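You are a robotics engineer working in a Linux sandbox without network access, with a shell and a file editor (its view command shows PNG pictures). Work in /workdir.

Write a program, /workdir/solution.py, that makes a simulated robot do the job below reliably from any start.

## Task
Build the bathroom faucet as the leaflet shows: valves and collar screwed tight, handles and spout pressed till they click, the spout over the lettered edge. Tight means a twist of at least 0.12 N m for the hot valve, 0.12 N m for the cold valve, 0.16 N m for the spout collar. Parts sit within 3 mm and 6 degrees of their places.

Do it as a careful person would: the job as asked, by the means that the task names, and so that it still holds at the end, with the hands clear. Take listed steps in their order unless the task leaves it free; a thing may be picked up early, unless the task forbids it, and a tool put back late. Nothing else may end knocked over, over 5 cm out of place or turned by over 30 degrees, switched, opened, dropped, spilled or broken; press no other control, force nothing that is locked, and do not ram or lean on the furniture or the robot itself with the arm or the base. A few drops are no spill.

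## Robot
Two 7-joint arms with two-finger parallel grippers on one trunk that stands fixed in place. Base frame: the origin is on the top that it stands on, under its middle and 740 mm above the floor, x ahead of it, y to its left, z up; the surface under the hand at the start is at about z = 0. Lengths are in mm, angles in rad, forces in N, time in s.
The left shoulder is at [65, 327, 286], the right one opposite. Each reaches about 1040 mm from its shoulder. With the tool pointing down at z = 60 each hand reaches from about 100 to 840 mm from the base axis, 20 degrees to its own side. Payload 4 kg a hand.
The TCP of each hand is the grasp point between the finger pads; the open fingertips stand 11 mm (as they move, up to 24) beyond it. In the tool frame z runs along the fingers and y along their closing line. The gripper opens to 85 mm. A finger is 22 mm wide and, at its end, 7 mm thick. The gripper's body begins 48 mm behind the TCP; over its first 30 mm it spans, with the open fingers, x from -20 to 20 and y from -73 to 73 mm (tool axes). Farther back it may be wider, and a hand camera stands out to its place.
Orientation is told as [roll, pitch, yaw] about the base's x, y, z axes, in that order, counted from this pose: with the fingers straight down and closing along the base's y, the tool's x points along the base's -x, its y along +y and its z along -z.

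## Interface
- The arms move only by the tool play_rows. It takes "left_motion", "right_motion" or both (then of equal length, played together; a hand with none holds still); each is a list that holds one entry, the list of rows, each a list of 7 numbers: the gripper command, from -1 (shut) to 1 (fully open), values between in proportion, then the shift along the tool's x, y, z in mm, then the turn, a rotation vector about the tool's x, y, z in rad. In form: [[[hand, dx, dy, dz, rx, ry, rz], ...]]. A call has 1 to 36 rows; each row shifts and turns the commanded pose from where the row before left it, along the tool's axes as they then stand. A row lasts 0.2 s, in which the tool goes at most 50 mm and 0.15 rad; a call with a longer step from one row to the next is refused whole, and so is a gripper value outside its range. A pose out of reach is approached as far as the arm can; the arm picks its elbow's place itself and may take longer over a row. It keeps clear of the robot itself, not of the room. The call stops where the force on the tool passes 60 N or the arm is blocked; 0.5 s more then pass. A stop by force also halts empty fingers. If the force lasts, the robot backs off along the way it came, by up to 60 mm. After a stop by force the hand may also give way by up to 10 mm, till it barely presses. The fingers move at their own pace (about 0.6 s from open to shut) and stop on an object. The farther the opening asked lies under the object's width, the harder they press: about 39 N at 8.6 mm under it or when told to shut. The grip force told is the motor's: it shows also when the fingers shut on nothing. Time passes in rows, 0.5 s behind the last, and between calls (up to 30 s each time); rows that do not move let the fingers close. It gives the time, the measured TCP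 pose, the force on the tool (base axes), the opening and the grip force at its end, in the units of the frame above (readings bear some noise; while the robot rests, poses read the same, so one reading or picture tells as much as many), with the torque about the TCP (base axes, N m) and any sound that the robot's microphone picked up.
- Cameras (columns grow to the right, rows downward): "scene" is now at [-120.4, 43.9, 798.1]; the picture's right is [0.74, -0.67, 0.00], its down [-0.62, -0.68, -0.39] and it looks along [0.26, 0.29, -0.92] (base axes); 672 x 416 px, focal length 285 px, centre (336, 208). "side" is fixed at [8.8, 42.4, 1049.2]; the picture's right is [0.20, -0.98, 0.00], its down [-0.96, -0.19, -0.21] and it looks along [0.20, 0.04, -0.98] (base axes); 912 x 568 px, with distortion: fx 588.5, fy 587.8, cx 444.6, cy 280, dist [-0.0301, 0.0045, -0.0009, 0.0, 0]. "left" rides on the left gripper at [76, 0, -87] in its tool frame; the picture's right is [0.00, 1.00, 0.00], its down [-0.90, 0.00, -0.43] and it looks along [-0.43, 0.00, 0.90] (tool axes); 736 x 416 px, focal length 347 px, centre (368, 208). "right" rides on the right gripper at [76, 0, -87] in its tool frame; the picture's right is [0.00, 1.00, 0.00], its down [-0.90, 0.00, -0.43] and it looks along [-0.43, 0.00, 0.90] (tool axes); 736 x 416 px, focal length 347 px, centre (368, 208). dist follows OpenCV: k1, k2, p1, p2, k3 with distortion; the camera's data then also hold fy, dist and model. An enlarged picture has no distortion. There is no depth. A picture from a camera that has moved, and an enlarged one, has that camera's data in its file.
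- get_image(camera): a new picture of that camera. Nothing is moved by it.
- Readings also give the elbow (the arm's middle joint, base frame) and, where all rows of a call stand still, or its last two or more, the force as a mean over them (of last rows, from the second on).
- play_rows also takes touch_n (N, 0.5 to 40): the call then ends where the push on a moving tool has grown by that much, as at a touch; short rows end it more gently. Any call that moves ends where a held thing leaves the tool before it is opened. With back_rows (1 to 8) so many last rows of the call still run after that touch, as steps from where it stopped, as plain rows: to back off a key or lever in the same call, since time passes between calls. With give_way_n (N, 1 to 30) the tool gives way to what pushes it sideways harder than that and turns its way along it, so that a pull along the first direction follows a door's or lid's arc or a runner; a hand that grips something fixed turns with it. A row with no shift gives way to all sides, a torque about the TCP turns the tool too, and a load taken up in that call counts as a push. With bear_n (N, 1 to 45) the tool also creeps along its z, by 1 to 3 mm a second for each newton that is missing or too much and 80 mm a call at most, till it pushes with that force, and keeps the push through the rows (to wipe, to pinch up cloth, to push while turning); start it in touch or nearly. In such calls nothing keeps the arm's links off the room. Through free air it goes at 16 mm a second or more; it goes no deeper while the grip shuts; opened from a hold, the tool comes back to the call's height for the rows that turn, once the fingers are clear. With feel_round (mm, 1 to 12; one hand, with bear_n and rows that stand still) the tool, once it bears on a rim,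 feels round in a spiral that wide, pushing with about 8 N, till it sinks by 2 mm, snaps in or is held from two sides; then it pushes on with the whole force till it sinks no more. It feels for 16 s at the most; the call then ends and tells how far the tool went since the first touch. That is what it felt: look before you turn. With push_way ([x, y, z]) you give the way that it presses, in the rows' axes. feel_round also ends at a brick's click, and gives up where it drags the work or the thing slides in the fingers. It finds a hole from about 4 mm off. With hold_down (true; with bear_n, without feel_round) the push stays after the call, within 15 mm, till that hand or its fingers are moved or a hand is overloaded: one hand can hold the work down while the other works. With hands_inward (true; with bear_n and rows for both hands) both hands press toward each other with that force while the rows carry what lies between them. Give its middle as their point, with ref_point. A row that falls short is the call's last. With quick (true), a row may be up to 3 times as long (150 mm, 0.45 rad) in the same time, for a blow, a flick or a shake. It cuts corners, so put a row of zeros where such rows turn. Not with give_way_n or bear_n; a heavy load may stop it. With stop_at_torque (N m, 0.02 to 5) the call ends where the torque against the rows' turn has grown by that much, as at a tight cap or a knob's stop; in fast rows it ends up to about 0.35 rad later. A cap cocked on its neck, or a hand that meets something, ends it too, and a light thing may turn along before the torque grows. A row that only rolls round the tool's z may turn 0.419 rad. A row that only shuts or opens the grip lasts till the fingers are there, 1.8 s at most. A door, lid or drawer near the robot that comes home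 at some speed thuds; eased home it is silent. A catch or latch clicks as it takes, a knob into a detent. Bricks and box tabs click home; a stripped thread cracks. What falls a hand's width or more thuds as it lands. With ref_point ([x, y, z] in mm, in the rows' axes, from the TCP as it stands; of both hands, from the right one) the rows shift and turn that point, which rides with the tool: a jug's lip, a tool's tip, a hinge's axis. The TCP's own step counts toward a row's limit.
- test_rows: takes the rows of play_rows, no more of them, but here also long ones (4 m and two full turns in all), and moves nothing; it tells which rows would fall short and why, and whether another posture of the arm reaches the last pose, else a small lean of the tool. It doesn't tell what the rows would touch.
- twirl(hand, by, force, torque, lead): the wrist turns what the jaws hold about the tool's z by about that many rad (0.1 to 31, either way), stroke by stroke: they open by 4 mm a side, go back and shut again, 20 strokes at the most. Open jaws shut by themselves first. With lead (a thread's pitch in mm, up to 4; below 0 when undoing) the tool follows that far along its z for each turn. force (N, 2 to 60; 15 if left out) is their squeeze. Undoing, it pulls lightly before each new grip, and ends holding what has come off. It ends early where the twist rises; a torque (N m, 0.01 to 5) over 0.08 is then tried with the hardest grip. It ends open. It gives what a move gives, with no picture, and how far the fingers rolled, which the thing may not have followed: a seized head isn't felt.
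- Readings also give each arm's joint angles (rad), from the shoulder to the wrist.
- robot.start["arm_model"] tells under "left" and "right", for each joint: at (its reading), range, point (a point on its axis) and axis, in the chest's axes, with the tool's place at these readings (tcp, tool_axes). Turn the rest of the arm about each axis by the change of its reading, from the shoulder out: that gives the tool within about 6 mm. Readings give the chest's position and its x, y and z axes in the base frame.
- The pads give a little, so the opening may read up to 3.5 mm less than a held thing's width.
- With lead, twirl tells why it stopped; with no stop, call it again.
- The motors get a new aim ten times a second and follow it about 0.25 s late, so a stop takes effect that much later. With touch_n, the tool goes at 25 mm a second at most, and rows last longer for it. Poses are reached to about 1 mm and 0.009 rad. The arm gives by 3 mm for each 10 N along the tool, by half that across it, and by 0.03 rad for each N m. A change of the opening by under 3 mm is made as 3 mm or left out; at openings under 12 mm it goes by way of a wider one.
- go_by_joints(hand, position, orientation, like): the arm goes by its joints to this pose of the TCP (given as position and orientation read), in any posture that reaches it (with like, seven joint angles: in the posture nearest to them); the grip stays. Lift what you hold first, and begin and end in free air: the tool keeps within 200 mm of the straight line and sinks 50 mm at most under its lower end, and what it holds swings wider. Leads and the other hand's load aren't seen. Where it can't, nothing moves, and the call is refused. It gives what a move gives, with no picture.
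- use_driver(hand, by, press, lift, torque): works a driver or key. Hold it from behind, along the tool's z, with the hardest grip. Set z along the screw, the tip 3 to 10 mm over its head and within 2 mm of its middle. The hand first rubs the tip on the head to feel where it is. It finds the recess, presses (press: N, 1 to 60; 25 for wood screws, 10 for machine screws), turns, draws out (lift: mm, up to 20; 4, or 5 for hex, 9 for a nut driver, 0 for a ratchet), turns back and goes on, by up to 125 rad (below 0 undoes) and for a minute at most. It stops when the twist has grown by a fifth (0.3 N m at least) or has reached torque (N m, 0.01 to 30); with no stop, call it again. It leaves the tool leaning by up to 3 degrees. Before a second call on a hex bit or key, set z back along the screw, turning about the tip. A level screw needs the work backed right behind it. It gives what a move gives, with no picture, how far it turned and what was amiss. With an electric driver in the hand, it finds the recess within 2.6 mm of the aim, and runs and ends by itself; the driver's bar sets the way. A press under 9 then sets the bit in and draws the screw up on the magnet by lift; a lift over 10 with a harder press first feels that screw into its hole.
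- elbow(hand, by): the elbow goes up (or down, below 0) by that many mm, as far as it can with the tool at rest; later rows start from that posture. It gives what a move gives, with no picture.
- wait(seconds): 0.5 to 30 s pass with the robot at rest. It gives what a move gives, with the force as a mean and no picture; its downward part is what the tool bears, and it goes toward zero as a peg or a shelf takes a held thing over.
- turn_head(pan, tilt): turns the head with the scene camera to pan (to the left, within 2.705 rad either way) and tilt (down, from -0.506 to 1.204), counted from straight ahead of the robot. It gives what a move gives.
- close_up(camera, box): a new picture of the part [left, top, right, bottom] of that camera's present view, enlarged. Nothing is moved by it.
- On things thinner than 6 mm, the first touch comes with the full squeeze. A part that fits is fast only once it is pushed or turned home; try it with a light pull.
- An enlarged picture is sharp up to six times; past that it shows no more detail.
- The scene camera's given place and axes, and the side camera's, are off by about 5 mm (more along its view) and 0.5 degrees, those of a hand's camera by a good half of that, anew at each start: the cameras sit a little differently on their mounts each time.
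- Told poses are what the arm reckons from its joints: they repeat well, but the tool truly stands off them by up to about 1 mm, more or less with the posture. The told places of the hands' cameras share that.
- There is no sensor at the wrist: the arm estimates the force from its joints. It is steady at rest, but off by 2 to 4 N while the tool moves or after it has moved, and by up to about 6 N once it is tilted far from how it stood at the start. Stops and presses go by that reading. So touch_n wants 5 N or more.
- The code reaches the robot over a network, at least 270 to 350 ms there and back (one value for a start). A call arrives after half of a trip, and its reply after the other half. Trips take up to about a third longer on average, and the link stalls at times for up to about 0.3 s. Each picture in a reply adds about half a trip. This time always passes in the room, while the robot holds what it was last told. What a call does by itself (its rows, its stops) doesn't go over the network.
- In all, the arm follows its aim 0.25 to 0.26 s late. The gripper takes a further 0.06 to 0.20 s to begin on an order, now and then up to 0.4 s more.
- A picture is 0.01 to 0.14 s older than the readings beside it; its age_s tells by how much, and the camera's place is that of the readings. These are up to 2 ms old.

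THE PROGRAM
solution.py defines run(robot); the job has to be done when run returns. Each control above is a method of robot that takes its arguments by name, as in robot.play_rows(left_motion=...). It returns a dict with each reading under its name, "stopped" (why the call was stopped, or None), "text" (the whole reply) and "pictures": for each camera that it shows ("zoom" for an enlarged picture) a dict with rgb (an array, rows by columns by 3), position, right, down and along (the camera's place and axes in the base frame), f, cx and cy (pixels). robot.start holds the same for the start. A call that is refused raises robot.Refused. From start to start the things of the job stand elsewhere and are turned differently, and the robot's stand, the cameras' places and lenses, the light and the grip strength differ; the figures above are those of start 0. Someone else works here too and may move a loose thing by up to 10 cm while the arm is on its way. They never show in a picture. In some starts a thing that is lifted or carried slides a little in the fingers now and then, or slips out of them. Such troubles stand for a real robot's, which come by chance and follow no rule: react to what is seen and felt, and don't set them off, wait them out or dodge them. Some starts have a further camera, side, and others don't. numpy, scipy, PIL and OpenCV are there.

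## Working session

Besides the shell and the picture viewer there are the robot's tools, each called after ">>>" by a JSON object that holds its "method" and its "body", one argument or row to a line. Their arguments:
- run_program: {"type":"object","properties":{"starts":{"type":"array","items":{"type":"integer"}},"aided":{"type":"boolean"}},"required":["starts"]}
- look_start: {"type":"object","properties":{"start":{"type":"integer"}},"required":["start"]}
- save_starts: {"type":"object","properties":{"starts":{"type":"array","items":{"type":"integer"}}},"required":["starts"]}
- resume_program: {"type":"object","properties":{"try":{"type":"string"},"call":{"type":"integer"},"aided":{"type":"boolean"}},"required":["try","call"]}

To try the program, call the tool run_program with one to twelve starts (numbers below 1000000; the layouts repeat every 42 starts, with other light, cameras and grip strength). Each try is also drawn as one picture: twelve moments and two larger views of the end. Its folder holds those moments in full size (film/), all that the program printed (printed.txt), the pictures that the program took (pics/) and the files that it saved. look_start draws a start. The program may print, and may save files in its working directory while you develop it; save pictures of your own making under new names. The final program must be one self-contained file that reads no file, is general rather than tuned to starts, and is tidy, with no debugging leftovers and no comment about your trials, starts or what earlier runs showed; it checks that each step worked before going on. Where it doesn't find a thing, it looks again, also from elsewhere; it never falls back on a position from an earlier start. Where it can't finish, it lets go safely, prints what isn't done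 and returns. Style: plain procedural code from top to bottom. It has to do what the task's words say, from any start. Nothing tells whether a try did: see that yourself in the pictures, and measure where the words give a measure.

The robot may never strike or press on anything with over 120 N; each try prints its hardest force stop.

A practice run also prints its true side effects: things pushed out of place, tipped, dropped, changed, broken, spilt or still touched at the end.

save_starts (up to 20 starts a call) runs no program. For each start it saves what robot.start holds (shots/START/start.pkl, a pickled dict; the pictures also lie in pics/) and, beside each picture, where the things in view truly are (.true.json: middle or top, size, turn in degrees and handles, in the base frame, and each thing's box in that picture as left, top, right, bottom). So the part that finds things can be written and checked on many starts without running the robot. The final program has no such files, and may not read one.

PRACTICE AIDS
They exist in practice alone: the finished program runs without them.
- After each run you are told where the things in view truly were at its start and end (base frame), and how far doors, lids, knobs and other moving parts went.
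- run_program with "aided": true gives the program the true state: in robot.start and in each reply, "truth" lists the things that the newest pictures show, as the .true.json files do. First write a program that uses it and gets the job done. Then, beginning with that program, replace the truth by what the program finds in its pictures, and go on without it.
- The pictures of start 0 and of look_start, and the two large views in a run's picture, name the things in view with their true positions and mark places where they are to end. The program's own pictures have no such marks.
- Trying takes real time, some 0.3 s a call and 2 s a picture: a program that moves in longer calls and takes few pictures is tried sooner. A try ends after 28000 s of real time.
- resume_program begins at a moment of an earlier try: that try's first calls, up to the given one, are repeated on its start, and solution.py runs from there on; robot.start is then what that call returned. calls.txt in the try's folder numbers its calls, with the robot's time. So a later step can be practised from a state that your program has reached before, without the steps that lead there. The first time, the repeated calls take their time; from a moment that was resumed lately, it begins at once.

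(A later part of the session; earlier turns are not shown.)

```bash
cd /workdir; cat src/50_plan* src/55_look*
```

```text
# ---------------------------------------------------------------- choosing grasps and rests

def backed(pose, by=HOVER):
    return pose @ frame((0, 0, -by))


def seat(name, height):
    """The part's pose over its place on the plate, at this height."""
    return S.things["plate"] @ flat(SEATS[name].x, SEATS[name].y, math.pi * (name == "spout"), height)


def grip_on(name, pose):
    return GRIPS["lying spout" if name == "spout" and pose[2, 2] < 0.7 else kind_of(name)]


def grasp_of(name, pose, closing, lean):
    """The tool pose that holds the part, closing along a level direction and leaning about it."""
    axis, grip = pose[:3, 2], grip_on(name, pose)
    axes = rot(closing * lean) @ np.c_[np.cross(closing, -Z), closing, -Z]
    tip = apply(pose, (0, 0, grip.height)) + 10 * axes[:, 2]
    tip += axis * max(0, grip.lowest - (tip - pose[:3, 3]) @ axis + 11 * abs(axes[:, 0] @ axis)) * (axis[2] > -0.5)
    tip += Z * max(0, 2.2 - tip[2] + 11 * abs(axes[2, 0]))
    return frame(tip - fingertip(grip.width) * axes[:, 2], axes)


def closings(name, pose):
    """Level directions along which the jaws can close on the part, in groups that grip it alike."""
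    if abs(pose[2, 2]) < (0.9 if name == "spout" else 0.99):
        return [[s * unit(np.cross(pose[:3, 2], Z))] for s in (1, -1)]
    if name == "spout":
        return [[s * unit(pose[:3, 1] * (1, 1, 0))] for s in (1, -1)]
    return [[rot(Z * a) @ Y for a in TURNS]]


def in_grasp(name, pose, tool):
    """The part in the tool frame; a round part is given the turn that puts its y along the closing line."""
    held = inverse(tool) @ pose
    return held if name == "spout" else held @ flat(0, 0, heading(held[1, :2]) - math.pi / 2)


def stance(hand, paths, balls, solids):
    """The best of several tool paths for one hand, with its posture and cost, or None."""
    paths = [path for path in map(np.array, paths) if in_reach(hand, path).all()]
    if not paths:
        return None
    paths = np.array(paths)
    free = tool_clearance(paths.reshape(-1, 4, 4), balls, solids).reshape(len(paths), -1).min(1)
    reach = paths[:, 1, :3, 3] - S.arms[hand].wrist * paths[:, 1, :3, 2] - S.arms[hand].shoulder
    facing = (paths[:, 1, :3, 0] * unit(reach * (1, 1, 0))).sum(1)
    costs = 1 / (1 + np.maximum(free, 0)) + 0.1 * np.abs(facing) + np.abs(np.linalg.norm(reach, axis=1) - 500) / 500
    costs += S.chance * S.random.random(len(costs))
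    found = []
    for k in [k for k in np.argsort(costs) if free[k] > 0][:16]:
        best = best_posture(hand, paths[k], balls, solids)
        if best:
            found.append(SimpleNamespace(hand=hand, above=paths[k, 0], at=paths[k, 1], path=paths[k], posture=best[0],
                                         cost=costs[k] + best[1] + 0.15 * parked(hand) + S.chance * S.random.random()))
        if len(found) == 3:
            break
    return min(found, key=lambda f: f.cost, default=None)


def surroundings(hand, name):
    return things_about([name]) + robot_about(hand, PARKED)


def either_hand(name, paths, balls):
    """The better of the two hands' stances for work on this part, or None."""
    found = [stance(hand, paths, balls, surroundings(hand, name)) for hand in HANDS]
    return min(filter(None, found), key=lambda f: f.cost, default=None)


def lift_for(name):
    return 45 if name in ("rod", "spout") else 22


def picks(name, pose, most_slant=math.pi):
    """The ways to take the part where it is, with the tool at most this far off the part's axis."""
    grip, tilt = grip_on(name, pose), angle_between(pose[:3, 2], Z)
    solids = {hand: surroundings(hand, name) for hand in HANDS}
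    for lean in LEANS + (tilt, -tilt) * (0.14 < tilt < 0.9):
        for group in closings(name, pose):
            tools = [grasp_of(name, pose, closing, lean) for closing in group]
            slant = angle_between(pose[:3, 2], -tools[0][:3, 2])
            palm = distance(solids_of(name, pose), apply(tools[0], [(x, 0, -62) for x in (-15, 0, 15)])).min()
            for hand in HANDS if slant <= most_slant and palm > 20 else ():
                paths = [[backed(tool), tool, moved(tool, Z * lift_for(name))] for tool in tools]
                pick = stance(hand, paths, hand_balls(grip.width + JAW_ROOM), solids[hand])
                if pick:
                    pick.in_tool, pick.grip, pick.lean = in_grasp(name, pose, pick.at), grip, lean
                    pick.cost += abs(lean) + 2 * lean ** 2
                    yield pick


def set_down(name, pick, poses, rise):
    """The best way to bring the part, held as in this pick, straight down to one of the poses, or None."""
    tools = [tool for tool in np.array(poses) @ inverse(pick.in_tool) if tool[2, 2] < -0.3]
    place = stance(pick.hand, [[moved(tool, Z * rise), tool] for tool in tools],
                   hand_balls(pick.grip.width + JAW_ROOM), surroundings(pick.hand, name))
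    if place:
        lean = angle_between(place.at[:3, 2], -Z)
        place.cost += lean + 2 * lean ** 2
    return place


def spun(name, pose):
    """The poses that are all the same for this part."""
    return [pose] if name == "spout" else [pose @ flat(0, 0, a) for a in TURNS]


def seat_poses(name):
    """The poses at which the part is let go in its place, and the height from which it comes down."""
    return spun(name, seat(name, SEATS[name].rest)), SEATS[name].entry - SEATS[name].rest + 20


def rests(name):
    """Poses on free table where the part can be put down to be taken anew; each as a list of equals."""
    spots = table_spots(30, 130) + 20 * Z
    room = distance(things_about([name]) + trunk_solids(), spots)
    reach = np.array([np.abs(np.linalg.norm(spots - arm.shoulder, axis=1) - 500) for arm in S.arms.values()])
    chosen = []
    for k in np.argsort(reach.min(0) / 4 + reach.max(0) / 8 - np.minimum(room, 90) - np.minimum(spots[:, 0], 250) / 2):
        if room[k] > 45 + 45 * (name == "spout") and all(np.linalg.norm(spots[k] - c) > 100 for c in chosen):
            chosen.append(spots[k])
    for x, y, _ in chosen[:4] if GRIPS[kind_of(name)].stands else ():
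        yield spun(name, flat(x, y))
    lying = [pose for pose in attitudes(name, True) if abs(pose[2, 2]) < 0.2]
    for x, y, _ in chosen[:4]:
        for pose in S.random.permutation(lying)[:14]:
            pose = moved(pose, (x, y, 0))
            yield [pose] if name == "spout" else [pose, pose @ flat(0, 0, math.pi)]


def best_way(name, options, poses, rise):
    """The cheapest of the first few picks from which the part can be set down at one of the poses, or None."""
    ways = []
    for pick in options:
        place = set_down(name, pick, poses, rise)
        if place:
            ways.append(SimpleNamespace(pick=pick, cost=pick.cost + place.cost, rests=[]))
        if len(ways) == (8 if kind_of(name) == "valve" else 2):
            break
    return min(ways, key=lambda way: way.cost, default=None)


def straight_way(name, pose):
    return best_way(name, picks(name, pose, grip_on(name, pose).slant), *seat_poses(name))


def drag_shifts(name, pose):
    """Level shifts that leave the part freer for the jaws without running it into something, the best first."""
    grip, others = grip_on(name, pose), things_about([name]) + trunk_solids()
    balls, hand = load_balls(name, pose), hand_balls(grip.width + JAW_ROOM)
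    tools = np.array([grasp_of(name, pose, closing, lean) for group in closings(name, pose)
                      for closing in group[::3] for lean in LEANS[:7]])

    def merit(shift):
        gaps = [(distance(others, balls[:, :3] + t * shift) - balls[:, 3]).min() for t in np.linspace(0, 2, 9)]
        free = [tool_clearance(moved(tools, t * shift), hand, others) for t in (0.7, 1.5)]
        edge = not on_table((pose[:3, 3] + 2 * shift)[None], 40)[0]
        return (np.log(np.exp(np.minimum(free, 0) / 6).sum()) + min(min(gaps[:6]) - min(gaps[0], 3), 0)
                - 5 * edge + (0.1 + S.chance / 2) * S.random.random())

    return sorted((rot(Z * a) @ X * 45 for a in TURNS), key=merit, reverse=True)


def way_by_rest(name, pose):
    """A way to a rest on the table from which the part can go on to its place, or None."""
    options = list(picks(name, pose))
    for poses in rests(name) if options else ():
        able = [pick for pick in options if ((np.array(poses) @ inverse(pick.in_tool))[:, 2, 2] < -0.55).any()]
        if able and (any(picks(name, poses[0], 0.85)) if pose[2, 2] < -0.5 else straight_way(name, poses[0])):
            way = best_way(name, able, poses, 45)
            if way:
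                way.rests = [poses]
                return way
    return None


# ---------------------------------------------------------------- looking for things

def on_table(points, margin=10):
    place = apply(inverse(S.things["plate"]), points)[:, :2]
    return ((place > S.table[0] + margin) & (place < S.table[1] - margin)).all(1)


def table_spots(step, margin):
    """A grid on the table, as far as the arms reach."""
    low, high = S.table + [[margin], [-margin]]
    spots = apply(S.things["plate"], [(x, y, 0) for x in np.arange(low[0], high[0], step)
                                      for y in np.arange(low[1], high[1], step)])
    return spots[np.min([np.linalg.norm(spots - arm.shoulder, axis=1) for arm in S.arms.values()], 0) < 850]


def near(point, radius):
    return lambda points: np.linalg.norm((points - point)[:, :2], axis=1) < radius


def in_sight(eye, points, solids):
    """Which points the eye sees past big things."""
    along = np.linspace(0.03, 0.85, 24)[:, None, None]
    return distance(solids, points + along * (eye - points)).min(0) > 0


def notice(name, view, within=on_table, least=SURE):
    """Note where the thing is, if the picture shows it."""
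    found = spot(name, view, within)
    if found and found.quality > least:
        S.things[name], S.last_seen[name] = found.pose, middle_of(name, found.pose)
        return True
    return False


def missing():
    """What is still to be found; the plain grey covers come last, as other things may pass for them."""
    return sorted((name for name in (*BLOCKS, "spout", *ROUND) if name not in S.things), key=lambda name: "cover" in name)


def notice_missing(names, view):
    """Look for these things in the picture, rod and spout by way of their block; tells whether all parts are found."""
    if "spout block" not in names and {"rod", "spout"} & set(names):
        notice("spout block", view, least=0.5)
    for name in names:
        if not (name == "rod" and "spout block" in S.things and notice(name, view, near(S.things["spout block"][:3, 3], 60))):
            notice(name, view)
    return all(name in S.things or name in BLOCKS for name in names)


def measure_table(view):
    """The table's edges in the plate's frame; the wall is taken to stand at the far one."""
    top = cv2.morphologyEx((colour_map(view, "table") > 0.5).astype(np.uint8), cv2.MORPH_OPEN, np.ones((3, 3)))
    pixels = np.argwhere(top)
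    pieces, ways = cv2.connectedComponents(top)[1][tuple(pixels.T)], rays(view, pixels[:, ::-1])
    points = view.pose[:3, 3] + ways * view.pose[2, 3] / np.maximum(-ways[:, 2:], 0.05)
    points = apply(inverse(S.things["plate"]), points)[:, :2]
    points = points[np.isin(pieces, pieces[np.linalg.norm(points, axis=1) < 400])]
    S.table = np.percentile(points, [0.1, 99.7], axis=0)
    (near_edge, right), (far_edge, left) = S.table
    S.things["wall"] = S.things["plate"] @ frame(X * far_edge)
    S.fences = placed(S.things["plate"], [(x, y, 0, 250, 1000, 1000, 0)
                                          for x, y in ((near_edge - 1100, 0), (0, right - 1100), (0, left + 1100))])


def find_plate():
    """Find plate, table and leaflet with the head alone, before an arm moves."""
    for pan in (None, 0, 0.8, -0.8, 0.4, -0.4):
        if pan is not None:
            call("turn_head", pan=pan, tilt=1.15)
        view = snap("scene")
        if notice("plate", view, near(np.zeros(3), 900), 0.15):
            rough = S.things.pop("plate")[:3, 3]
            if notice("plate", snap("scene", rough, 170), near(rough, 40), 0.33):
                measure_table(view)
                notice("leaflet", view)
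                return
    raise Trouble("the plate is not to be seen")


def head_views(about):
    """Enlarged pictures from the head that cover the table, the nearest to a point first."""
    for hand in HANDS:
        park(hand)
    call("turn_head", pan=0.0, tilt=1.15)
    wide, spots = snap("scene"), table_spots(40, 20)
    spots = spots[in_picture(wide, project(wide, spots), 15)]
    while len(spots):
        nearest = spots[np.linalg.norm(spots - about, axis=1).argmin()]
        point = spots[np.linalg.norm(spots - nearest, axis=1) < 230].mean(0)
        view = snap("scene", point, 220)
        yield view
        spots = spots[~in_picture(view, project(view, spots), 35) & (spots != nearest).any(1)]


def viewpoints(hand, point, far, tips=(0.44, 0.1, 0.75, -0.2)):
    """Postures, with their costs, from which the hand's camera has the point in the middle of its picture."""
    solids, found = surroundings(hand, None), []
    for tip in tips:
        for yaw in TURNS[::2]:
            tool = frame(axes=rot(Z * yaw) @ TOOL_DOWN @ rot(Y * tip))
            tool = moved(tool, point - apply(tool @ MOUNT, (0, 0, far)))
            tall = [solid for solid in solids if distance([solid], point[None])[0] > 15]
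            if in_sight((tool @ MOUNT)[:3, 3], point[None], tall)[0]:
                found += filter(None, [best_posture(hand, [tool], present_balls(hand) + (0, 0, 0, 10), solids)])
        if len(found) > 3:
            break
    return found


def look_at(point, far, chance=0.0):
    """Bring a hand's camera over the point and tell which; chance varies the choice of the viewpoint."""
    options = [SimpleNamespace(hand=hand, posture=posture, cost=cost + 0.5 * parked(hand) + (chance + S.chance) * S.random.random())
               for hand in HANDS for posture, cost in viewpoints(hand, point, far)]
    for option in sorted(options, key=lambda option: option.cost)[:4]:
        with contextlib.suppress(Trouble):
            go(option)
            return option.hand
    return None


def hand_views(about, seen):
    """Pictures from the hands of what the views so far did not show, then of the whole table anew."""
    for chance in (0, 3):
        spots = table_spots(30, 20) + 12 * Z
        spots = spots[distance(trunk_solids() + things_about(PARTS), spots) > 8]
        for _ in range(9):
            for view in seen:
                solids = view.hiding + things_about(["wall"])
                hidden = [~in_sight(view.pose[:3, 3], spots + shift, solids) for shift in ring(0, 15)[0][::3]]
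                spots = spots[~in_picture(view, project(view, spots), 25) | np.any(hidden, 0)]
            if not len(spots):
                break
            apart = np.linalg.norm(spots[:, None] - spots, axis=2)
            point = spots[((apart < 130) @ np.exp(-np.linalg.norm(spots - about, axis=1) / 130)).argmax()]
            spots, hand, seen = spots[np.linalg.norm(spots - point, axis=1) > 50], look_at(point, 340, chance), []
            if hand:
                seen = [snap(hand)]
                yield seen[0]
        seen = []


def fit_mount(views):
    """The plate's pose and the camera's move on its mount that agree with all the views."""
    screens, rows, places = things_about(["plate"]), [], []
    for view in views:
        rough = shake("plate", cover_up(view, view.hiding), S.things["plate"], (9, 9, 4, 0, 0, 0.02), 5)
        found = fit("plate", [view], rough, (3, 3, 3, 0, 0, 0.02), (2.5, 2, 1.2, 0.8), screens)
        rows.append(found.match ** 2 * np.c_[X, Y, -view.pose[:3, :3]])
        places.append(found.match ** 2 * (found.pose[:3, 3] - S.things["plate"][:3, 3]))
    x, y, *shift = np.linalg.lstsq(np.vstack([*rows, 0.02 * np.eye(5)]), np.r_[(*places, [0] * 5)], rcond=None)[0]
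    for view in views:
        view.pose = view.pose @ frame(shift)
    rough = moved(S.things["plate"], (x, y, -S.things["plate"][2, 3]))
    found = fit("plate", views, rough, (3, 3, 0, 0, 0, 0.02), (3, 2, 1.2, 0.8, 0.5, 0.5), screens,
                (3, 3, 5, 0.006, 0.006, 0.006))
    found.mount = frame(shift) @ found.mount
    return found


def calibrate(hand):
    """Find how the hand's camera truly sits, and the plate's exact place, from pictures taken all round it."""
    park(other(hand))
    point = apply(S.things["plate"], (-10, 0, 40))
    for far in (270, 310, 240):
        round_it = sorted((posture for posture, _ in viewpoints(hand, point, far, (0, 0.3, -0.3, 0.5))), key=lambda q: q[6])
        views = []
        for k in np.unique(np.linspace(0, len(round_it) - 1, 4).round().astype(int)) if round_it else ():
            with contextlib.suppress(Trouble):
                travel(hand, round_it[k])
                views.append(snap(hand, point, 95))
        found = views and fit_mount(views)
        if found and found.match > 0.4:
            say("calibrated", hand, len(views), found.match, found.mount[:3, 3], rotvec(found.mount[:3, :3]) * 1000, ps(found.pose), found.pose[:3, 3] - S.things["plate"][:3, 3])  # DEBUG
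            if not S.plates:
                S.head_error = found.pose @ inverse(S.things["plate"])
                S.things = {name: S.head_error @ pose for name, pose in S.things.items()}
            S.plates[hand], S.mount[hand] = found.pose, S.mount[hand] @ found.mount
            return
        say("NOT CALIBRATED", hand, far, len(views), found and found.match)  # DEBUG


def near_views(point, far, count):
    """Pictures of a place from the hands, enlarged and whole, from several sides."""
    for k in range(count):
        hand = look_at(point, far, 3 * (k > 0))
        if hand:
            yield snap(hand, point, 110)
            yield snap(hand)


def block_views(names):
    """Pictures of the spout block, if what stands in it is wanted: the spout may hide the rod."""
    if "spout block" in S.things and {"rod", "spout"} & set(names):
        yield from near_views(apply(S.things["spout block"], 60 * Z), 290, 3)


def survey():
    """Find all that is on the table."""
    find_plate()
    middle, seen = S.things["plate"][:3, 3], []
    for hand in HANDS:
        park(hand)
    call("turn_head", pan=0.0, tilt=1.15)
    wide = snap("scene")
    notice("plate", snap("scene", middle, 170), near(middle, 40), 0.33)
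    measure_table(wide)
    for name in ("leaflet", *BLOCKS):
        notice(name, wide, least=0.45)
    for view in head_views(middle):
        seen.append(view)
        if notice_missing(missing(), view):
            break
    for hand in HANDS:
        calibrate(hand)
    for view in block_views(missing()):
        if notice_missing([name for name in missing() if name in ("rod", "spout")], view):
            break
    for view in itertools.islice(hand_views(middle, seen), 5) if set(missing()) - set(BLOCKS) else ():
        if notice_missing(missing(), view):
            break


def views_for(name):
    """Ever more pictures to look for a lost part in: where it was last, from the head, from all over the table."""
    about, seen = S.last_seen.get(name, S.things["plate"][:3, 3]) * (1, 1, 0) + 15 * Z, []
    yield from near_views(about, 330, int(name in S.last_seen))
    yield from block_views([name])
    S.toppled.add(name)
    for view in head_views(about):
        seen.append(view)
        yield view
    yield from hand_views(about, seen)


def locate(name):
    """The part's pose; it is searched for if it is not known."""
    if name in S.last_seen and name not in S.things and near(seat(name, 0)[:3, 3], 60)(S.last_seen[name][None])[0]:
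        sight_seat(None, name)
    if name not in S.things and not any(notice_missing([name], view) for view in views_for(name)):
        S.ghosts.clear()
        raise Trouble(f"the {name} is not to be found")
    return S.things[name]


def look_closer(hand, name):
    """Measure a part from over it, and see what has changed about it; tells whether it is still thereabouts."""
    place, size = middle_of(name, S.things[name]), 95 if name == "spout" else 50
    wide = snap(hand)
    for thing in (*BLOCKS, "spout", *ROUND):
        if thing != name and thing not in S.done:
            before = middle_of(thing, S.things[thing]) if thing in S.things else place
            if np.linalg.norm(before - place) < 220:
                notice(thing, wide, near(before, 150), 0.45)
    close = snap(hand, place, size)
    if notice(name, close, near(place, size), 0.33) or notice(name, wide, near(place, 160)):
        return True
    pose = S.things.pop(name)
    found = track(name, close, pose, (4, 4, 0.5, 0, 0, 0.05), place, things_about(["wall"]))
    if found.match > 0.6:
        S.things[name] = found.pose
    elif name in S.toppled:
        S.ghosts.append(place)
    return name in S.things


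def sight_plate(hand, name):
    """Lay the plate anew on a picture from over the part's place, so that the arm's own errors drop out."""
    view = snap(hand, seat(name, 45)[:3, 3], 85)
    screens = things_about(["plate"]) + (solids_of(name, view.tool @ S.held.in_tool) if S.held else [])
    known = S.plates.get(hand, S.things["plate"])
    found = fit("plate", [cover_up(view, view.hiding)], known, (1.5, 1.5, 0.7, 0, 0, 0.004), (2, 1.2, 0.8, 0.5), screens)
    S.things["plate"] = found.pose if found.match > 0.2 and gap(found.pose, known)[0] < 3.5 else known
    S.log("plate", view, found)  # DEBUG
    say("  plate", found.match, found.pose[:3, 3] - known[:3, 3])  # DEBUG


def sight_load():
    """See how the part lies in the jaws: it may have shifted, or swung about the closing line."""
    held = S.held
    name, height = ("spout end", 30) if held.name == "spout" else (held.name, 0.6 * held.grip.height)
    pads = np.array([0, 0, fingertip(held.grip.width) - 12])
    for size in (45, 90):
        view = snap(held.hand, apply(S.aim[held.hand] @ held.in_tool, (0, 0, height)), size)
        view.pose = S.mount[held.hand]
        cover_up(view, finger_solids(np.eye(4), opening(held.hand)))
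        best = track(name, view, held.in_tool, (2, 0.5, 5, 0.015, 0.2, 0), pads)
        if best.match > 0.5:
            held.in_tool = in_grasp(held.name, best.pose, np.eye(4))
            return


def seated(name, view):
    """Note the part's pose if the picture shows it standing in its place."""
    heights, kind = SEATS[name], kind_of(name)
    pose = seat(name, (heights.rest + heights.home) / 2)
    spread = (0.5, 0.5, 1 + (heights.rest - heights.home) / 2, 0.008, 0.008, {"valve": 0.5, "spout": 0.15}.get(kind, 0))
    best = track(name, cover_up(view, view.hiding), pose, spread, pose[:3, 3], things_about([name, "wall"]))
    say("  seat", round(best.match, 2), round(best.edge, 2), round(best.colour, 2), ps(inverse(S.things["plate"]) @ best.pose))  # DEBUG
    if best.match < (0.35 if name == "spout" else 0.55):
        return False
    S.things[name] = best.pose
    return True


def sight_seat(hand, name):
    """The part's pose in the plate's frame, seen from here or else from other sides; None if it is not in its place."""
    point = middle_of(name, seat(name, SEATS[name].rest))
    for hand in itertools.chain([hand], (look_at(point, 230, 3) for _ in range(3))):
        if hand and seated(name, snap(hand, point, 80 if name == "spout" else 45)):
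            return inverse(S.things["plate"]) @ S.things[name]
    lose(name, point)
    return None
```

```bash
cd /workdir; cat src/40_sight* src/45_find*
```

```text
# ---------------------------------------------------------------- pictures and outlines

def view_of(picture):
    axes = Rotation.from_matrix(np.c_[picture["right"], picture["down"], picture["along"]]).as_matrix()
    return SimpleNamespace(pose=frame(picture["position"], axes), f=picture["f"], rgb=picture["rgb"], maps={},
                           middle=np.array([picture["cx"], picture["cy"]]) - 0.5, hiding=[],
                           clear=np.ones(picture["rgb"].shape[:2], np.uint8),
                           soft=cv2.GaussianBlur(picture["rgb"].astype(np.float32), (0, 0), 0.9))


def project(view, points):
    seen = (points - view.pose[:3, 3]) @ view.pose[:3, :3]
    return view.middle + view.f * seen[..., :2] / np.maximum(seen[..., 2:], 1.0)


def rays(view, pixels):
    seen = (np.asarray(pixels, float) - view.middle) / view.f
    return unit(np.concatenate([seen, np.ones_like(seen[..., :1])], -1) @ view.pose[:3, :3].T)


def in_picture(view, pixels, margin=3):
    return ((pixels > margin) & (pixels < np.array(view.rgb.shape[1::-1]) - 1 - margin)).all(-1)


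def snap(camera, point=None, radius=None):
    """A new picture, enlarged to show a ball about a point if one is given, and what of the robot is in it."""
    if point is None:
        view = view_of(call("get_image", camera=camera)["pictures"][camera])
    else:
        lens = S.robot.start["pictures"][camera]
        size = np.array(lens["rgb"].shape[1::-1], float)
        seen = apply(inverse(S.head if camera == "scene" else tool_pose(camera) @ S.mount[camera]), point)
        depth = max(seen[2], 40)
        half = size / 2 * np.clip(2 * radius * lens["f"] / depth / size[1], 1 / 6, 1)
        middle = np.clip((lens["cx"], lens["cy"]) + lens["f"] * seen[:2] / depth, half, size - half)
        view = view_of(call("close_up", camera=camera, box=np.r_[middle - half, middle + half].tolist())["pictures"]["zoom"])
    view.hiding = trunk_solids()
    for hand in HANDS:
        view.hiding += arm_solids(hand, joints(hand))[:2 if hand == camera else None]
    if camera == "scene":
        S.head, view.pose = view.pose, S.head_error @ view.pose
    else:
        # The told place of a hand's camera is steadier than the tool's reading, but stands off it a little.
        tool = view.pose @ inverse(MOUNT)
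        S.offsets[camera].append(S.now[camera + "_position"] - tool[:3, 3])
        view.tool = S.aim[camera] = moved(tool, np.mean(S.offsets[camera][:6], 0))
        view.pose = view.tool @ S.mount[camera]
        view.hiding += finger_solids(view.tool, opening(camera))
    S.log(camera, view)  # DEBUG
    return view


def ring(middle, radius, axes=(X, Y), span=2 * math.pi, step=2.2):
    count = max(12, int(radius * span / step))
    a = span * (np.arange(count)[:, None] + 0.5) / count
    return (middle + radius * (np.cos(a) * axes[0] + np.sin(a) * axes[1]), np.cos(a) * axes[1] - np.sin(a) * axes[0])


def line(a, b, step=2.2):
    a, b = np.array(a, float), np.array(b, float)
    count = max(2, int(np.linalg.norm(b - a) / step))
    return a + (b - a) * (np.arange(count)[:, None] + 0.5) / count, np.tile(unit(b - a), (count, 1))


def oblong(x0, x1, y0, y1, z, step=4.0):
    corners = [(x0, y0, z), (x1, y0, z), (x1, y1, z), (x0, y1, z)]
    return [line(corners[k - 1], corners[k], step) for k in range(4)]


def bars(kind):
    """A thing's round bars: colour, points and tangents along the middle, radius."""
    found = [(colour, *line((x, y, z0), (x, y, z1)), r) for colour, x, y, z0, z1, r in WALLS.get(kind, ())]
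    return found + [("grey", *ring(BEND_MIDDLE, BEND_RADIUS, (X, Z), math.pi, 3), 7.9)] * (kind == "spout")


@functools.cache
def edges(kind, rough=False):
    """Points, tangents and offsets of a thing's edges; the side of a bar is offset from its middle."""
    curves = [ring((x, y, z), r) for x, y, z, r in RIMS.get(kind, ())]
    if kind == "plate":
        curves += oblong(-56, -36, 50, 100, 18.2) + oblong(-56, -36, -100, -50, 18.2)
        curves += oblong(-65, 65, -130, 130, 17, 1.5) * rough
    if kind == "valve":
        corners = [rot(Z * k * math.pi / 3) @ X * HEX_CORNER for k in range(6)]
        curves += [line(corners[k - 1] + Z * z, corners[k] + Z * z, 3) for k in range(6) for z in (12, 28)]
        curves += [line(corner + Z * 12, corner + Z * 28, 3) for corner in corners]
    if kind.endswith("block"):
        _, _, _, top, hx, hy, _ = SOLIDS[kind][0]
        curves += oblong(-hx, hx, -hy, hy, top)
    if kind == "leaflet":
        slope = rot(Y * (LEAFLET_LEAN - math.pi / 2)).T
        curves += [(points @ slope, along @ slope) for points, along in oblong(0, 297, -210, 210, 0, 8)]
    curves = [(points, along, 0 * points[:, :1]) for points, along in curves]
    curves += [(points, along, 0 * points[:, :1] + side) for colour, points, along, r in bars(kind)
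               for side in (r, -r) if (kind, colour) != ("valve", "tint")]
    return [np.vstack(part)[::1 + rough * sum(map(len, part)) // 70] for part in zip(*curves)]


def outline(kind, eye):
    """Points and tangents along a thing's edges in its own frame, as seen from the eye."""
    points, along, offset = edges(kind)
    across = unit(np.cross(along, eye - points))
    toward = np.cross(across, along)
    share = np.minimum(np.abs(offset) / np.maximum(((eye - points) * toward).sum(1, keepdims=True), 1), 0.9)
    return points + np.abs(offset) * share * toward + offset * np.sqrt(1 - share ** 2) * across, along


def unhidden(points, eye, solids):
    """Which points the eye sees past the solids."""
    steps = np.array([1.2, 2.5, 4.5, 7, 10, 14, 19, 25, 32, 40, 50, 62, 76, 92])[:, None, None]
    return distance(solids, points + steps * unit(eye - points)).min(0) > -0.45


def finger_solids(tool, width):
    tip = fingertip(width)
    return placed(tool, [(0, s * (width / 2 + dy), tip - z0, tip - z1, hx, hy, 0) for s in (1, -1)
                         for dy, z0, z1, hx, hy in ((3.7, 40, 0, 12, 4.2), (14, 75, 36, 19, 15))])


def find_edges(view, points, tangents, reach):
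    """For each model point: the nearest edge across its curve, the normal there, a weight, and pixels per mm."""
    pixels = project(view, points)
    along = unit(project(view, points + 0.2 * tangents) - pixels)
    normal = along[:, ::-1] * (1, -1)
    scale = view.f / np.maximum((points - view.pose[:3, 3]) @ view.pose[:3, 2], 1)
    most = int(np.clip(reach * np.median(scale), 3, 80)) + 1
    steps = np.arange(-most - 1, most + 2)
    profile = 0
    for aside in (-1.5, 0, 1.5):
        at = (pixels[:, None] + steps[:, None] * normal[:, None] + aside * along[:, None]).astype(np.float32)
        profile = profile + cv2.remap(view.soft, at, None, cv2.INTER_LINEAR, borderMode=cv2.BORDER_REPLICATE) / 3
    slope = np.linalg.norm(profile[:, 2:] - profile[:, :-2], axis=2) / 2
    peaks = (slope[:, 1:-1] >= slope[:, 2:]) & (slope[:, 1:-1] >= slope[:, :-2])
    merit = peaks * np.sqrt(slope[:, 1:-1]) * np.exp(-0.5 * (steps[2:-2] / (0.7 * most)) ** 2)
    best, each = merit.argmax(1) + 1, np.arange(len(points))
    a, b, c = slope[each, best - 1], slope[each, best], slope[each, best + 1]
    offset = np.clip(steps[1:-1][best] + 0.5 * (a - c) / np.minimum(a - 2 * b + c, -1e-6), -most, most)
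    weight = in_picture(view, pixels) * (merit.max(1) > 0) * np.clip((b - 1.5) / 5, 0, 1)
    return pixels + normal * offset[:, None], normal, weight, scale


def nudge(x):
    return frame(x[:3], rot(x[3:6]))


def fit(name, views, pose, spread, reaches=(3, 2, 1.2, 0.8, 0.5), screens=(), mount_spread=None):
    """Lay a thing's outline on the edges in the views.

    The pose may change by about `spread` (shift along and turn about the base axes); with mount_spread the
    camera may move on its mount too.  Gives the pose, the share of the outline that lies on edges, and the
    camera's move."""
    kind = kind_of(name)
    spread = np.r_[spread, np.zeros(6) if mount_spread is None else mount_spread]
    free, x = np.flatnonzero(spread), np.zeros(12)
    pivot = middle_of(name, pose)

    def state(x):
        return (moved(turned(pose, x[3:6], pivot), x[:3]),
                [SimpleNamespace(**{**vars(view), "pose": view.pose @ nudge(x[6:])}) for view in views])

    def misses(x):
        now, cameras = state(x)
        return np.concatenate([((project(camera, apply(now, points)) - at) * normal).sum(1) / scale
                               for camera, (points, at, normal, _, scale) in zip(cameras, matches)])

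    for reach in reaches:
        now, cameras = state(x)
        matches, whole = [], 0
        for camera in cameras:
            eye = camera.pose[:3, 3]
            points, tangents = outline(kind, apply(inverse(now), eye))
            at = apply(now, points)
            seen = unhidden(at, eye, solids_of(name, now))
            whole += seen.sum()
            seen &= unhidden(at, eye, screens) & (look_up(camera, camera.clear, project(camera, at))[1] > 0)
            seen[0] |= not seen.any()
            points, tangents = points[seen], tangents[seen]
            matches.append((points, *find_edges(camera, apply(now, points), tangents @ now[:3, :3].T, reach)))
        miss, sure = misses(x), np.concatenate([match[3] for match in matches])
        slopes = np.stack([(misses(x + 1e-3 * spread[k] * np.eye(12)[k]) - miss) * 1e3 for k in free], 1)
        step = np.zeros(len(free))
        for tight in (1, 0.6, 0.4, 0.3, 0.3):
            weight = sure / (1 + ((miss + slopes @ step) / (tight * reach)) ** 2) ** 2 / (0.4 * reach + 0.3) ** 2
            step = -np.linalg.solve(slopes.T @ (slopes * weight[:, None]) + np.eye(len(free)),
                                    slopes.T @ (weight * miss) + x[free] / spread[free])
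        x[free] += step * spread[free]
    close = np.abs(miss + slopes @ step) < 0.3 + 0.25 / np.concatenate([match[4] for match in matches])
    S.trace = [(camera, apply(state(x)[0], match[0])) for camera, match in zip(state(x)[1], matches)]  # DEBUG
    return SimpleNamespace(pose=state(x)[0], match=(close * sure).sum() / max(len(sure), 0.6 * whole),
                           mount=nudge(x[6:]))


# ---------------------------------------------------------------- finding things in a picture

def ramp(x, low, high):
    return np.clip((x - low) / (high - low), 0, 1)


def colour_map(view, colour):
    """How well each pixel fits a colour, from 0 to 1."""
    if colour not in view.maps:
        hue, saturation, value = cv2.split(cv2.cvtColor(view.soft, cv2.COLOR_RGB2HSV))
        red, green, blue = cv2.split(view.soft + 4)
        table = ramp(1 - (red + blue) / (2 * green), 0.06, 0.13)
        plain = (1 - table) * ramp(saturation, 0.5, 0.35)
        if colour in HUES:
            middle, width = HUES[colour]
            fits = ramp(np.abs((hue - middle + 180) % 360 - 180), width + 4, width - 4) * ramp(saturation, 0.24, 0.36)
        elif colour == "table":
            fits = table * (hue > 70) * (hue < 175) * (saturation < 0.5)
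        elif colour == "black":
            fits = np.maximum(ramp(value, 45, 30), plain * ramp(value, 120, 80))
        else:
            fits = plain * ramp(value, 35, 60)
        view.maps[colour] = fits
    return view.maps[colour]


def edge_field(view, blur):
    """The doubled direction of the edges near each pixel, of length 1 where there is one clear edge."""
    blur = 1.3 ** round(math.log(max(blur, 0.8), 1.3))
    if blur not in view.maps:
        soft = cv2.GaussianBlur(view.soft, (0, 0), 0.35 * blur)
        gx, gy = (cv2.Sobel(soft, -1, k, 1 - k) / 8 for k in (1, 0))
        xx, yy, xy = (cv2.GaussianBlur(g.sum(2), (0, 0), 0.7 * blur) for g in (gx * gx, gy * gy, gx * gy))
        view.maps[blur] = np.dstack([yy - xx, -2 * xy]) / (xx + yy + 40 / blur ** 1.3)[..., None]
    return view.maps[blur]


def cover_up(view, solids, outlined=()):
    """Note which pixels are not taken up by the solids, nor by the edges of the outlined ones."""
    view.clear = np.ones(view.rgb.shape[:2], np.uint8)
    a = (np.arange(12)[:, None] + 0.5) * math.pi / 6
    around = np.c_[np.cos(a), np.sin(a)]
    for k, (pose, (hx, hy, hz, r)) in enumerate([*solids, *outlined]):
        rim = np.sign(around) * (hx - r, hy - r) + r * around
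        points = apply(pose, [[(x, y, z) for x, y in rim] for z in np.linspace(-hz, hz, 7)])
        depth, pixels = (points - view.pose[:3, 3]) @ view.pose[:3, 2], project(view, points).astype(np.int32)
        if k < len(solids) and (depth > 15).sum() > 2:
            cv2.fillConvexPoly(view.clear, cv2.convexHull(pixels[depth > 15]), 0)
        elif depth.min() > 15:
            cv2.polylines(view.clear, pixels[::6], True, 0, round(view.f * (4 / depth.mean() + 0.006)))
    return view


def look_up(view, image, pixels):
    """The image's values at the pixels, and which of them are in clear sight."""
    x, y = (np.clip(pixels[..., k] + 0.5, 0, n - 1).astype(int) for k, n in enumerate(view.clear.shape[::-1]))
    return image[y, x], view.clear[y, x] * in_picture(view, pixels, 1)


@functools.cache
def patches(name):
    """Coloured points on a thing: colour, points, the axes of their faces or bars, radius of the bar."""
    kind = kind_of(name)
    found = [(colour, ring((x, y, z), r, step=99)[0][::2], np.tile(Z * way, (6, 1)), 0)
             for colour, x, y, z, r, way in FACES.get(kind, ())]
    found += [(colour, points[1::2], along[1::2], r) for colour, points, along, r in bars(kind)]
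    tint = "red" if name.startswith("hot") else "blue"
    return [(tint if colour == "tint" else colour, *rest) for colour, *rest in found]


def upper_patches(name, poses):
    """For each patch: its colour, its points at each pose, and which of them face up."""
    for colour, points, axes, radius in patches(name):
        rise = poses[:, 2, :3] @ axes.T
        at = poses[:, None, :3, 3] + points @ poses[:, :3, :3].transpose(0, 2, 1) + 0.8 * radius * Z
        yield colour, at, np.abs(rise) < 0.6 if radius else rise > 0.6


def colour_score(name, view, poses):
    """How well the colours of the upper faces fit, for each pose; it falls where much is out of sight."""
    sums = {}
    for colour, at, upper in upper_patches(name, poses):
        fits, seen = look_up(view, colour_map(view, colour), project(view, at))
        sums[colour] = sums.get(colour, 0) + np.array([fits * seen * upper, seen * upper, upper]).sum(2)
    fits, seen, upper = np.array(list(sums.values())).transpose(1, 0, 2)
    return (fits / np.maximum(seen, 0.6 * upper + 1e-6)).sum(0) / np.maximum((upper > 0).sum(0), 1)


def edge_fits(name, view, poses, grain, curves=None):
    """For each pose and point of the outline: how well the edges run along it, whether it is seen, its pixel."""
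    points, along, offset = curves or edges(kind_of(name), True)
    seen = (inverse(view.pose) @ poses).transpose(0, 2, 1)
    points, along = seen[:, None, 3, :3] + points @ seen[:, :3, :3], along @ seen[:, :3, :3]
    depth = np.maximum(points[..., 2:], 1)
    along = unit(along[..., :2] - along[..., 2:] * points[..., :2] / depth)
    pixels = view.middle + view.f * (points[..., :2] + offset * along[..., ::-1] * (1, -1)) / depth
    field, seen = look_up(view, edge_field(view, 0.6 * grain * view.f / np.median(depth)), pixels)
    x, y = along.transpose(2, 0, 1)
    return (field[..., 0] * (x * x - y * y) + field[..., 1] * 2 * x * y) * seen, seen, pixels


def edge_score(name, view, poses, grain, curves=None):
    fits, seen, _ = edge_fits(name, view, poses, grain, curves)
    return fits.sum(1) / np.maximum(seen.sum(1), 0.7 * seen.shape[1])


def attitudes(name, toppled):
    """Poses over the origin in which the thing is set out, and those in which it may lie after a fall."""
    kind = kind_of(name)
    headings = [flat(0, 0, a) for a in np.arange(GRAINS[kind][1]) * 2 * math.pi / GRAINS[kind][1]]
    if kind not in GRIPS:
        return headings
    grip = GRIPS[kind]
    middle, on_side = frame((0, 0, -grip.height)), frame((0, 0, grip.width / 2 - (kind == "valve") * 1.7))
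    if kind == "spout":
        rolls = [frame((0, 0, 10.5), rot(X * a)) @ middle for a in (math.pi / 2, -math.pi / 2)]
        return [turn @ pose for turn in headings for pose in [frame(Z * 5)] + rolls * toppled]
    lying = [turn @ on_side @ frame(axes=rot(Y * (math.pi / 2 - 0.08 * (kind == "rod")))) @ middle for turn in headings]
    if kind == "valve":
        return [flat(0, 0, a) for a in (0, 0.35, 0.7)] * toppled + lying
    if kind == "rod":
        return [frame(Z * 4)] + lying * toppled
    return [np.eye(4)] + ([frame(Z * SOLIDS[kind][0][3], rot(X * math.pi))] + lying) * toppled


def guesses(name, view, within):
    """Poses at which the thing's colours fit the picture; `within` tells at which points it may be."""
    grain, found, spots = GRAINS[kind_of(name)][0], [], {}
    eye, supports = view.pose[:3, 3], things_about([*PARTS, "leaflet", "wall"])
    for level, pose in itertools.product(LEVELS if name in S.toppled else [0], attitudes(name, name in S.toppled)):
        pose = moved(pose, Z * level)
        colour, at = next((c, at[upper]) for c, at, upper in upper_patches(name, pose[None]) if upper.any())
        anchor = at[len(at) // 2]
        key = colour, round(anchor[2]), level
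        if key not in spots:
            step = max(1, int(0.5 * grain * view.f / max(eye[2], 100)))
            fits = cv2.dilate(colour_map(view, colour), np.ones((2 * step + 1,) * 2)) * view.clear
            ways = rays(view, np.argwhere(fits[::step, ::step] > 0.5)[:, ::-1] * step)
            ways = ways[ways[:, 2] < -0.3]
            points = grain * np.unique(((eye + ways * (anchor[2] - eye[2]) / ways[:, 2:])[:, :2] / grain).round(), axis=0)
            under = np.c_[points, np.full(len(points), level)]
            spots[key] = points[within(under) & ((distance(supports, under) < 12) | (level == 0))]
        poses = np.tile(pose, (len(spots[key]), 1, 1))
        poses[:, :2, 3] += spots[key] - anchor[:2]
        fits = colour_score(name, view, poses) * possible(name, poses)
        found.append((poses[fits > 0.55], fits[fits > 0.55]))
    poses, fits = (np.concatenate(part) for part in zip(*found))
    best = np.argsort(-fits)[:12000]
    return poses[best], fits[best]


def shortlist(name, poses, scores, count, apart):
    """The best poses that differ from each other."""
    marks = poses[:, None, :3, 3] + np.array([(0, 0, 0), (0, 0, 30), (0, 30 * (name not in ROUND), 0)]) @ poses[:, :3, :3].transpose(0, 2, 1)
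    chosen = []
    while len(chosen) < count and len(scores) and scores.max() > 0.1:
        chosen.append(poses[scores.argmax()])
        scores = scores * (np.abs(marks - marks[scores.argmax()]).max((1, 2)) > apart)
    return chosen


def shown_edges(name, view, pose, screens=()):
    """The edges that neither the thing itself nor the screens hide at this pose."""
    kind, eye = kind_of(name), view.pose[:3, 3]
    if kind == "plate":
        return edges(kind, True)
    if kind in ("rod", "spout") and pose[2, 2] > 0.9 and "spout block" in S.things:
        screens = [*screens, *solids_of("spout block", S.things["spout block"])]
    points = apply(pose, outline(kind, apply(inverse(pose), eye))[0])
    seen = np.flatnonzero(unhidden(points, eye, [*solids_of(name, pose), *screens]))
    return [part[seen[::1 + len(seen) // 110]] for part in edges(kind)]


def nudged(pose, steps, pivot):
    """The pose after each of the steps: a shift, and a turn about the pivot."""
    changes = np.tile(np.eye(4), (len(steps), 1, 1))
    changes[:, :3, :3] = Rotation.from_rotvec(steps[:, 3:]).as_matrix()
    changes[:, :3, 3] = pivot + steps[:, :3]
    return changes @ moved(pose, -pivot)


def shake(name, view, pose, spread, grain):
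    """Improve a rough pose by trying many near it, ever closer; it rises along the line of sight."""
    curves, pivot = shown_edges(name, view, pose), middle_of(name, pose)
    sight = view.pose[:3, 3] - pivot
    slope = sight / sight[2] - Z
    mean, spread = np.zeros(6), np.array(spread, float)
    for blur in (1.3, 1, 0.8, 0.6, 0.5):
        steps = mean + spread * S.random.normal(size=(150, 6)) * (np.arange(150) > 0)[:, None]
        poses = nudged(pose, steps + steps[:, 2:3] * np.r_[slope, 0, 0, 0], pivot)
        scores = edge_score(name, view, poses, blur * grain, curves) * colour_score(name, view, poses)
        best = steps[np.argsort(-scores)[:10]]
        mean, spread = best.mean(0), 0.7 * best.std(0) + 0.25 * spread
    return poses[scores.argmax()]


def judge(name, view, found):
    """Give a fit its quality, from 0 to 1, by its edges and colours.

    A stout part needs edges on all sides, and a lying rod the same ground on both."""
    kind, poses = kind_of(name), found.pose[None]
    fits, seen, pixels = (part[0] for part in edge_fits(name, view, poses, 0.5 * GRAINS[kind][0], shown_edges(name, view, found.pose)))
    found.colour, found.edge = colour_score(name, view, poses)[0], fits.sum() / max(seen.sum(), 0.7 * len(seen))
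    found.quality = (found.match + found.edge) / 2 * ramp(found.colour, 0.35, 0.85)
    if kind in GRIPS and GRIPS[kind].stands:
        side = (np.arctan2(*(pixels - (pixels.min(0) + pixels.max(0)) / 2).T) // (math.pi / 4)).astype(int) % 8
        sides = sorted(fits[side == k].sum() / seen[side == k].sum() for k in range(8) if seen[side == k].sum() > 1)
        found.quality *= len(sides) > 3 and ramp(np.mean(sides[:len(sides) // 2]), 0, 0.35)
    if kind == "rod" and found.pose[2, 2] < 0.9:
        stem, aside = apply(found.pose, line(Z * 5, Z * 50)[0]), 9 * unit(np.cross(found.pose[:3, 2], Z))
        one, two = (look_up(view, colour_map(view, "table"), project(view, stem + s * aside))[0].mean() for s in (1, -1))
        found.quality *= ramp(abs(one - two), 0.7, 0.3)
    return found


def settle(name, view, pose):
    """Fit a rough pose to the picture: resting flat if that fits, else also raised or leaning."""
    grain, headings = GRAINS[kind_of(name)]
    turn = (name not in ROUND or "valve" in name or abs(pose[2, 2]) < 0.95) * 3 / headings
    screens, fits = things_about([name, "wall"]), []
    for rise, tilt in [(0, 0), (3, 0.2), (10, 0.25)][:3 if name in S.toppled else 2 if "valve" in name[-5:] else 1]:
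        spread = np.array([grain, grain, rise + 0.5, tilt, tilt, turn])
        rough = shake(name, view, pose, spread, grain)
        found = judge(name, view, fit(name, [view], rough, spread, (0.6 * grain, 1.2, 0.8, 0.5), screens))
        if rise:
            found.quality -= 0.3 * tilt + ((load_balls(name, found.pose) @ (0, 0, 1, -0.9)).min() < -5)
        fits.append(found)
        if found.quality > 0.55:
            break
    return max(fits, key=lambda found: found.quality)


def track(name, view, pose, spread, pivot, screens=()):
    """The best fit near a known pose, by the edges alone: glare may wash out the colours."""
    poses = nudged(pose, S.random.normal(size=(8000, 6)) * spread * S.random.uniform(0.2, 1.3, (8000, 1)), pivot)
    scores = edge_score(name, view, poses, 0.9, shown_edges(name, view, pose, screens))
    spread = np.minimum(spread, (1.5, 1.5, 2.5, 0.04, 0.04, 0.03))
    fits = [fit(name, [view], each, spread, (1, 0.8, 0.6, 0.5, 0.4), screens)
            for each in [pose] + shortlist(name, poses, scores, 12, 2)]
    best = max(fits, key=lambda found: found.match + 0.04 * (found is fits[0]))
    S.log(name, view, judge(name, view, best))  # DEBUG
    say("    track", name, np.array([f.match for f in fits[:6]]), round(best.match, 2), best.pose[:3, 3] - pose[:3, 3], rotvec(best.pose[:3, :3] @ pose[:3, :3].T))  # DEBUG
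    return best


def spot(name, view, within):
    """The best fit of the thing in the picture, clear of the other things, or None."""
    tall = [s for thing in ("leaflet", "spout") if thing != name and thing in S.things for s in solids_of(thing, S.things[thing])]
    cover_up(view, view.hiding + tall)
    if name in S.toppled:
        # Lying parts are easily mistaken for lines of the plate and the leaflet.
        plate = S.things["plate"]
        cover_up(view, view.hiding + tall + placed(plate, LABELS), placed(plate, SOLIDS["plate"][:3] + LABELS) + tall[:1])
    poses, scores = guesses(name, view, within)
    grain = GRAINS[kind_of(name)][0]
    for k in range(0, len(poses), 3000):
        scores[k:k + 3000] *= edge_score(name, view, poses[k:k + 3000], grain)
    fits = [settle(name, view, pose) for pose in shortlist(name, poses, scores, 6 if name in S.toppled else 3, 3 * grain)]
    best = max((f for f in fits if possible(name, f.pose[None])[0]), key=lambda found: found.quality, default=None)
    S.log(name, view, best)  # DEBUG
    return best


def possible(name, poses):
    """Which poses are not taken by another thing; rod and spout stand only in their block."""
    others = things_about([name, "wall"] + (["plate", *BLOCKS] if name in PARTS else list(PARTS)))
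    free = distance(others, middle_of(name, poses)) > 7
    if name in PARTS:
        fixed = solids_of("plate", S.things["plate"]) + trunk_solids()
        free &= distance(fixed, middle_of(name, poses)) > GRIPS[kind_of(name)].width / 2 - 5
    for ghost in S.ghosts if name in S.toppled else ():
        free &= np.linalg.norm(middle_of(name, poses) - ghost, axis=1) > 20
    if name in ("rod", "spout") and "spout block" in S.things:
        foot = np.abs(apply(inverse(S.things["spout block"]), poses[:, :3, 3]))
        free &= (np.linalg.norm(foot - BLOCK_HOLE, axis=1) < 18) | (poses[:, 2, 2] < 0.9)
    if name == "leaflet":
        free &= poses[:, :3, 0] @ S.things["plate"][:3, 0] > 0.7
    return free
```

```bash
cd /workdir; ls runs | tail -25; cat dev/s.sh; dev/s.sh 025_start4 "^rod" 70 220
```

```text
023_start3
023_start30
023_start33
023_start4
023_start41
023_start5
023_start7
024_start0
024_start1
024_start18
024_start21
024_start3
024_start30
024_start4
024_start5
025_start1
025_start11
025_start12
025_start2
025_start3
025_start33
025_start4
025_start41
025_start7
025_start9
#!/bin/bash
# usage: s.sh run [from-regex] [n]
f=$(ls -d /workdir/runs/$1 /workdir/runs/$1* 2>/dev/null | awk "{print length, \$0}" | sort -n | head -1 | cut -d" " -f2)/say.txt
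sed 's/np.float32//g' $f | awk '/ view /{v=$3; next} /found /{next} /fingers rolled/&&!/stopped/{next} {print "v" v, $0}' | sed -n "/${2:-.}/,\$p" | head -${3:-60} | cut -c1-${4:-210}
```

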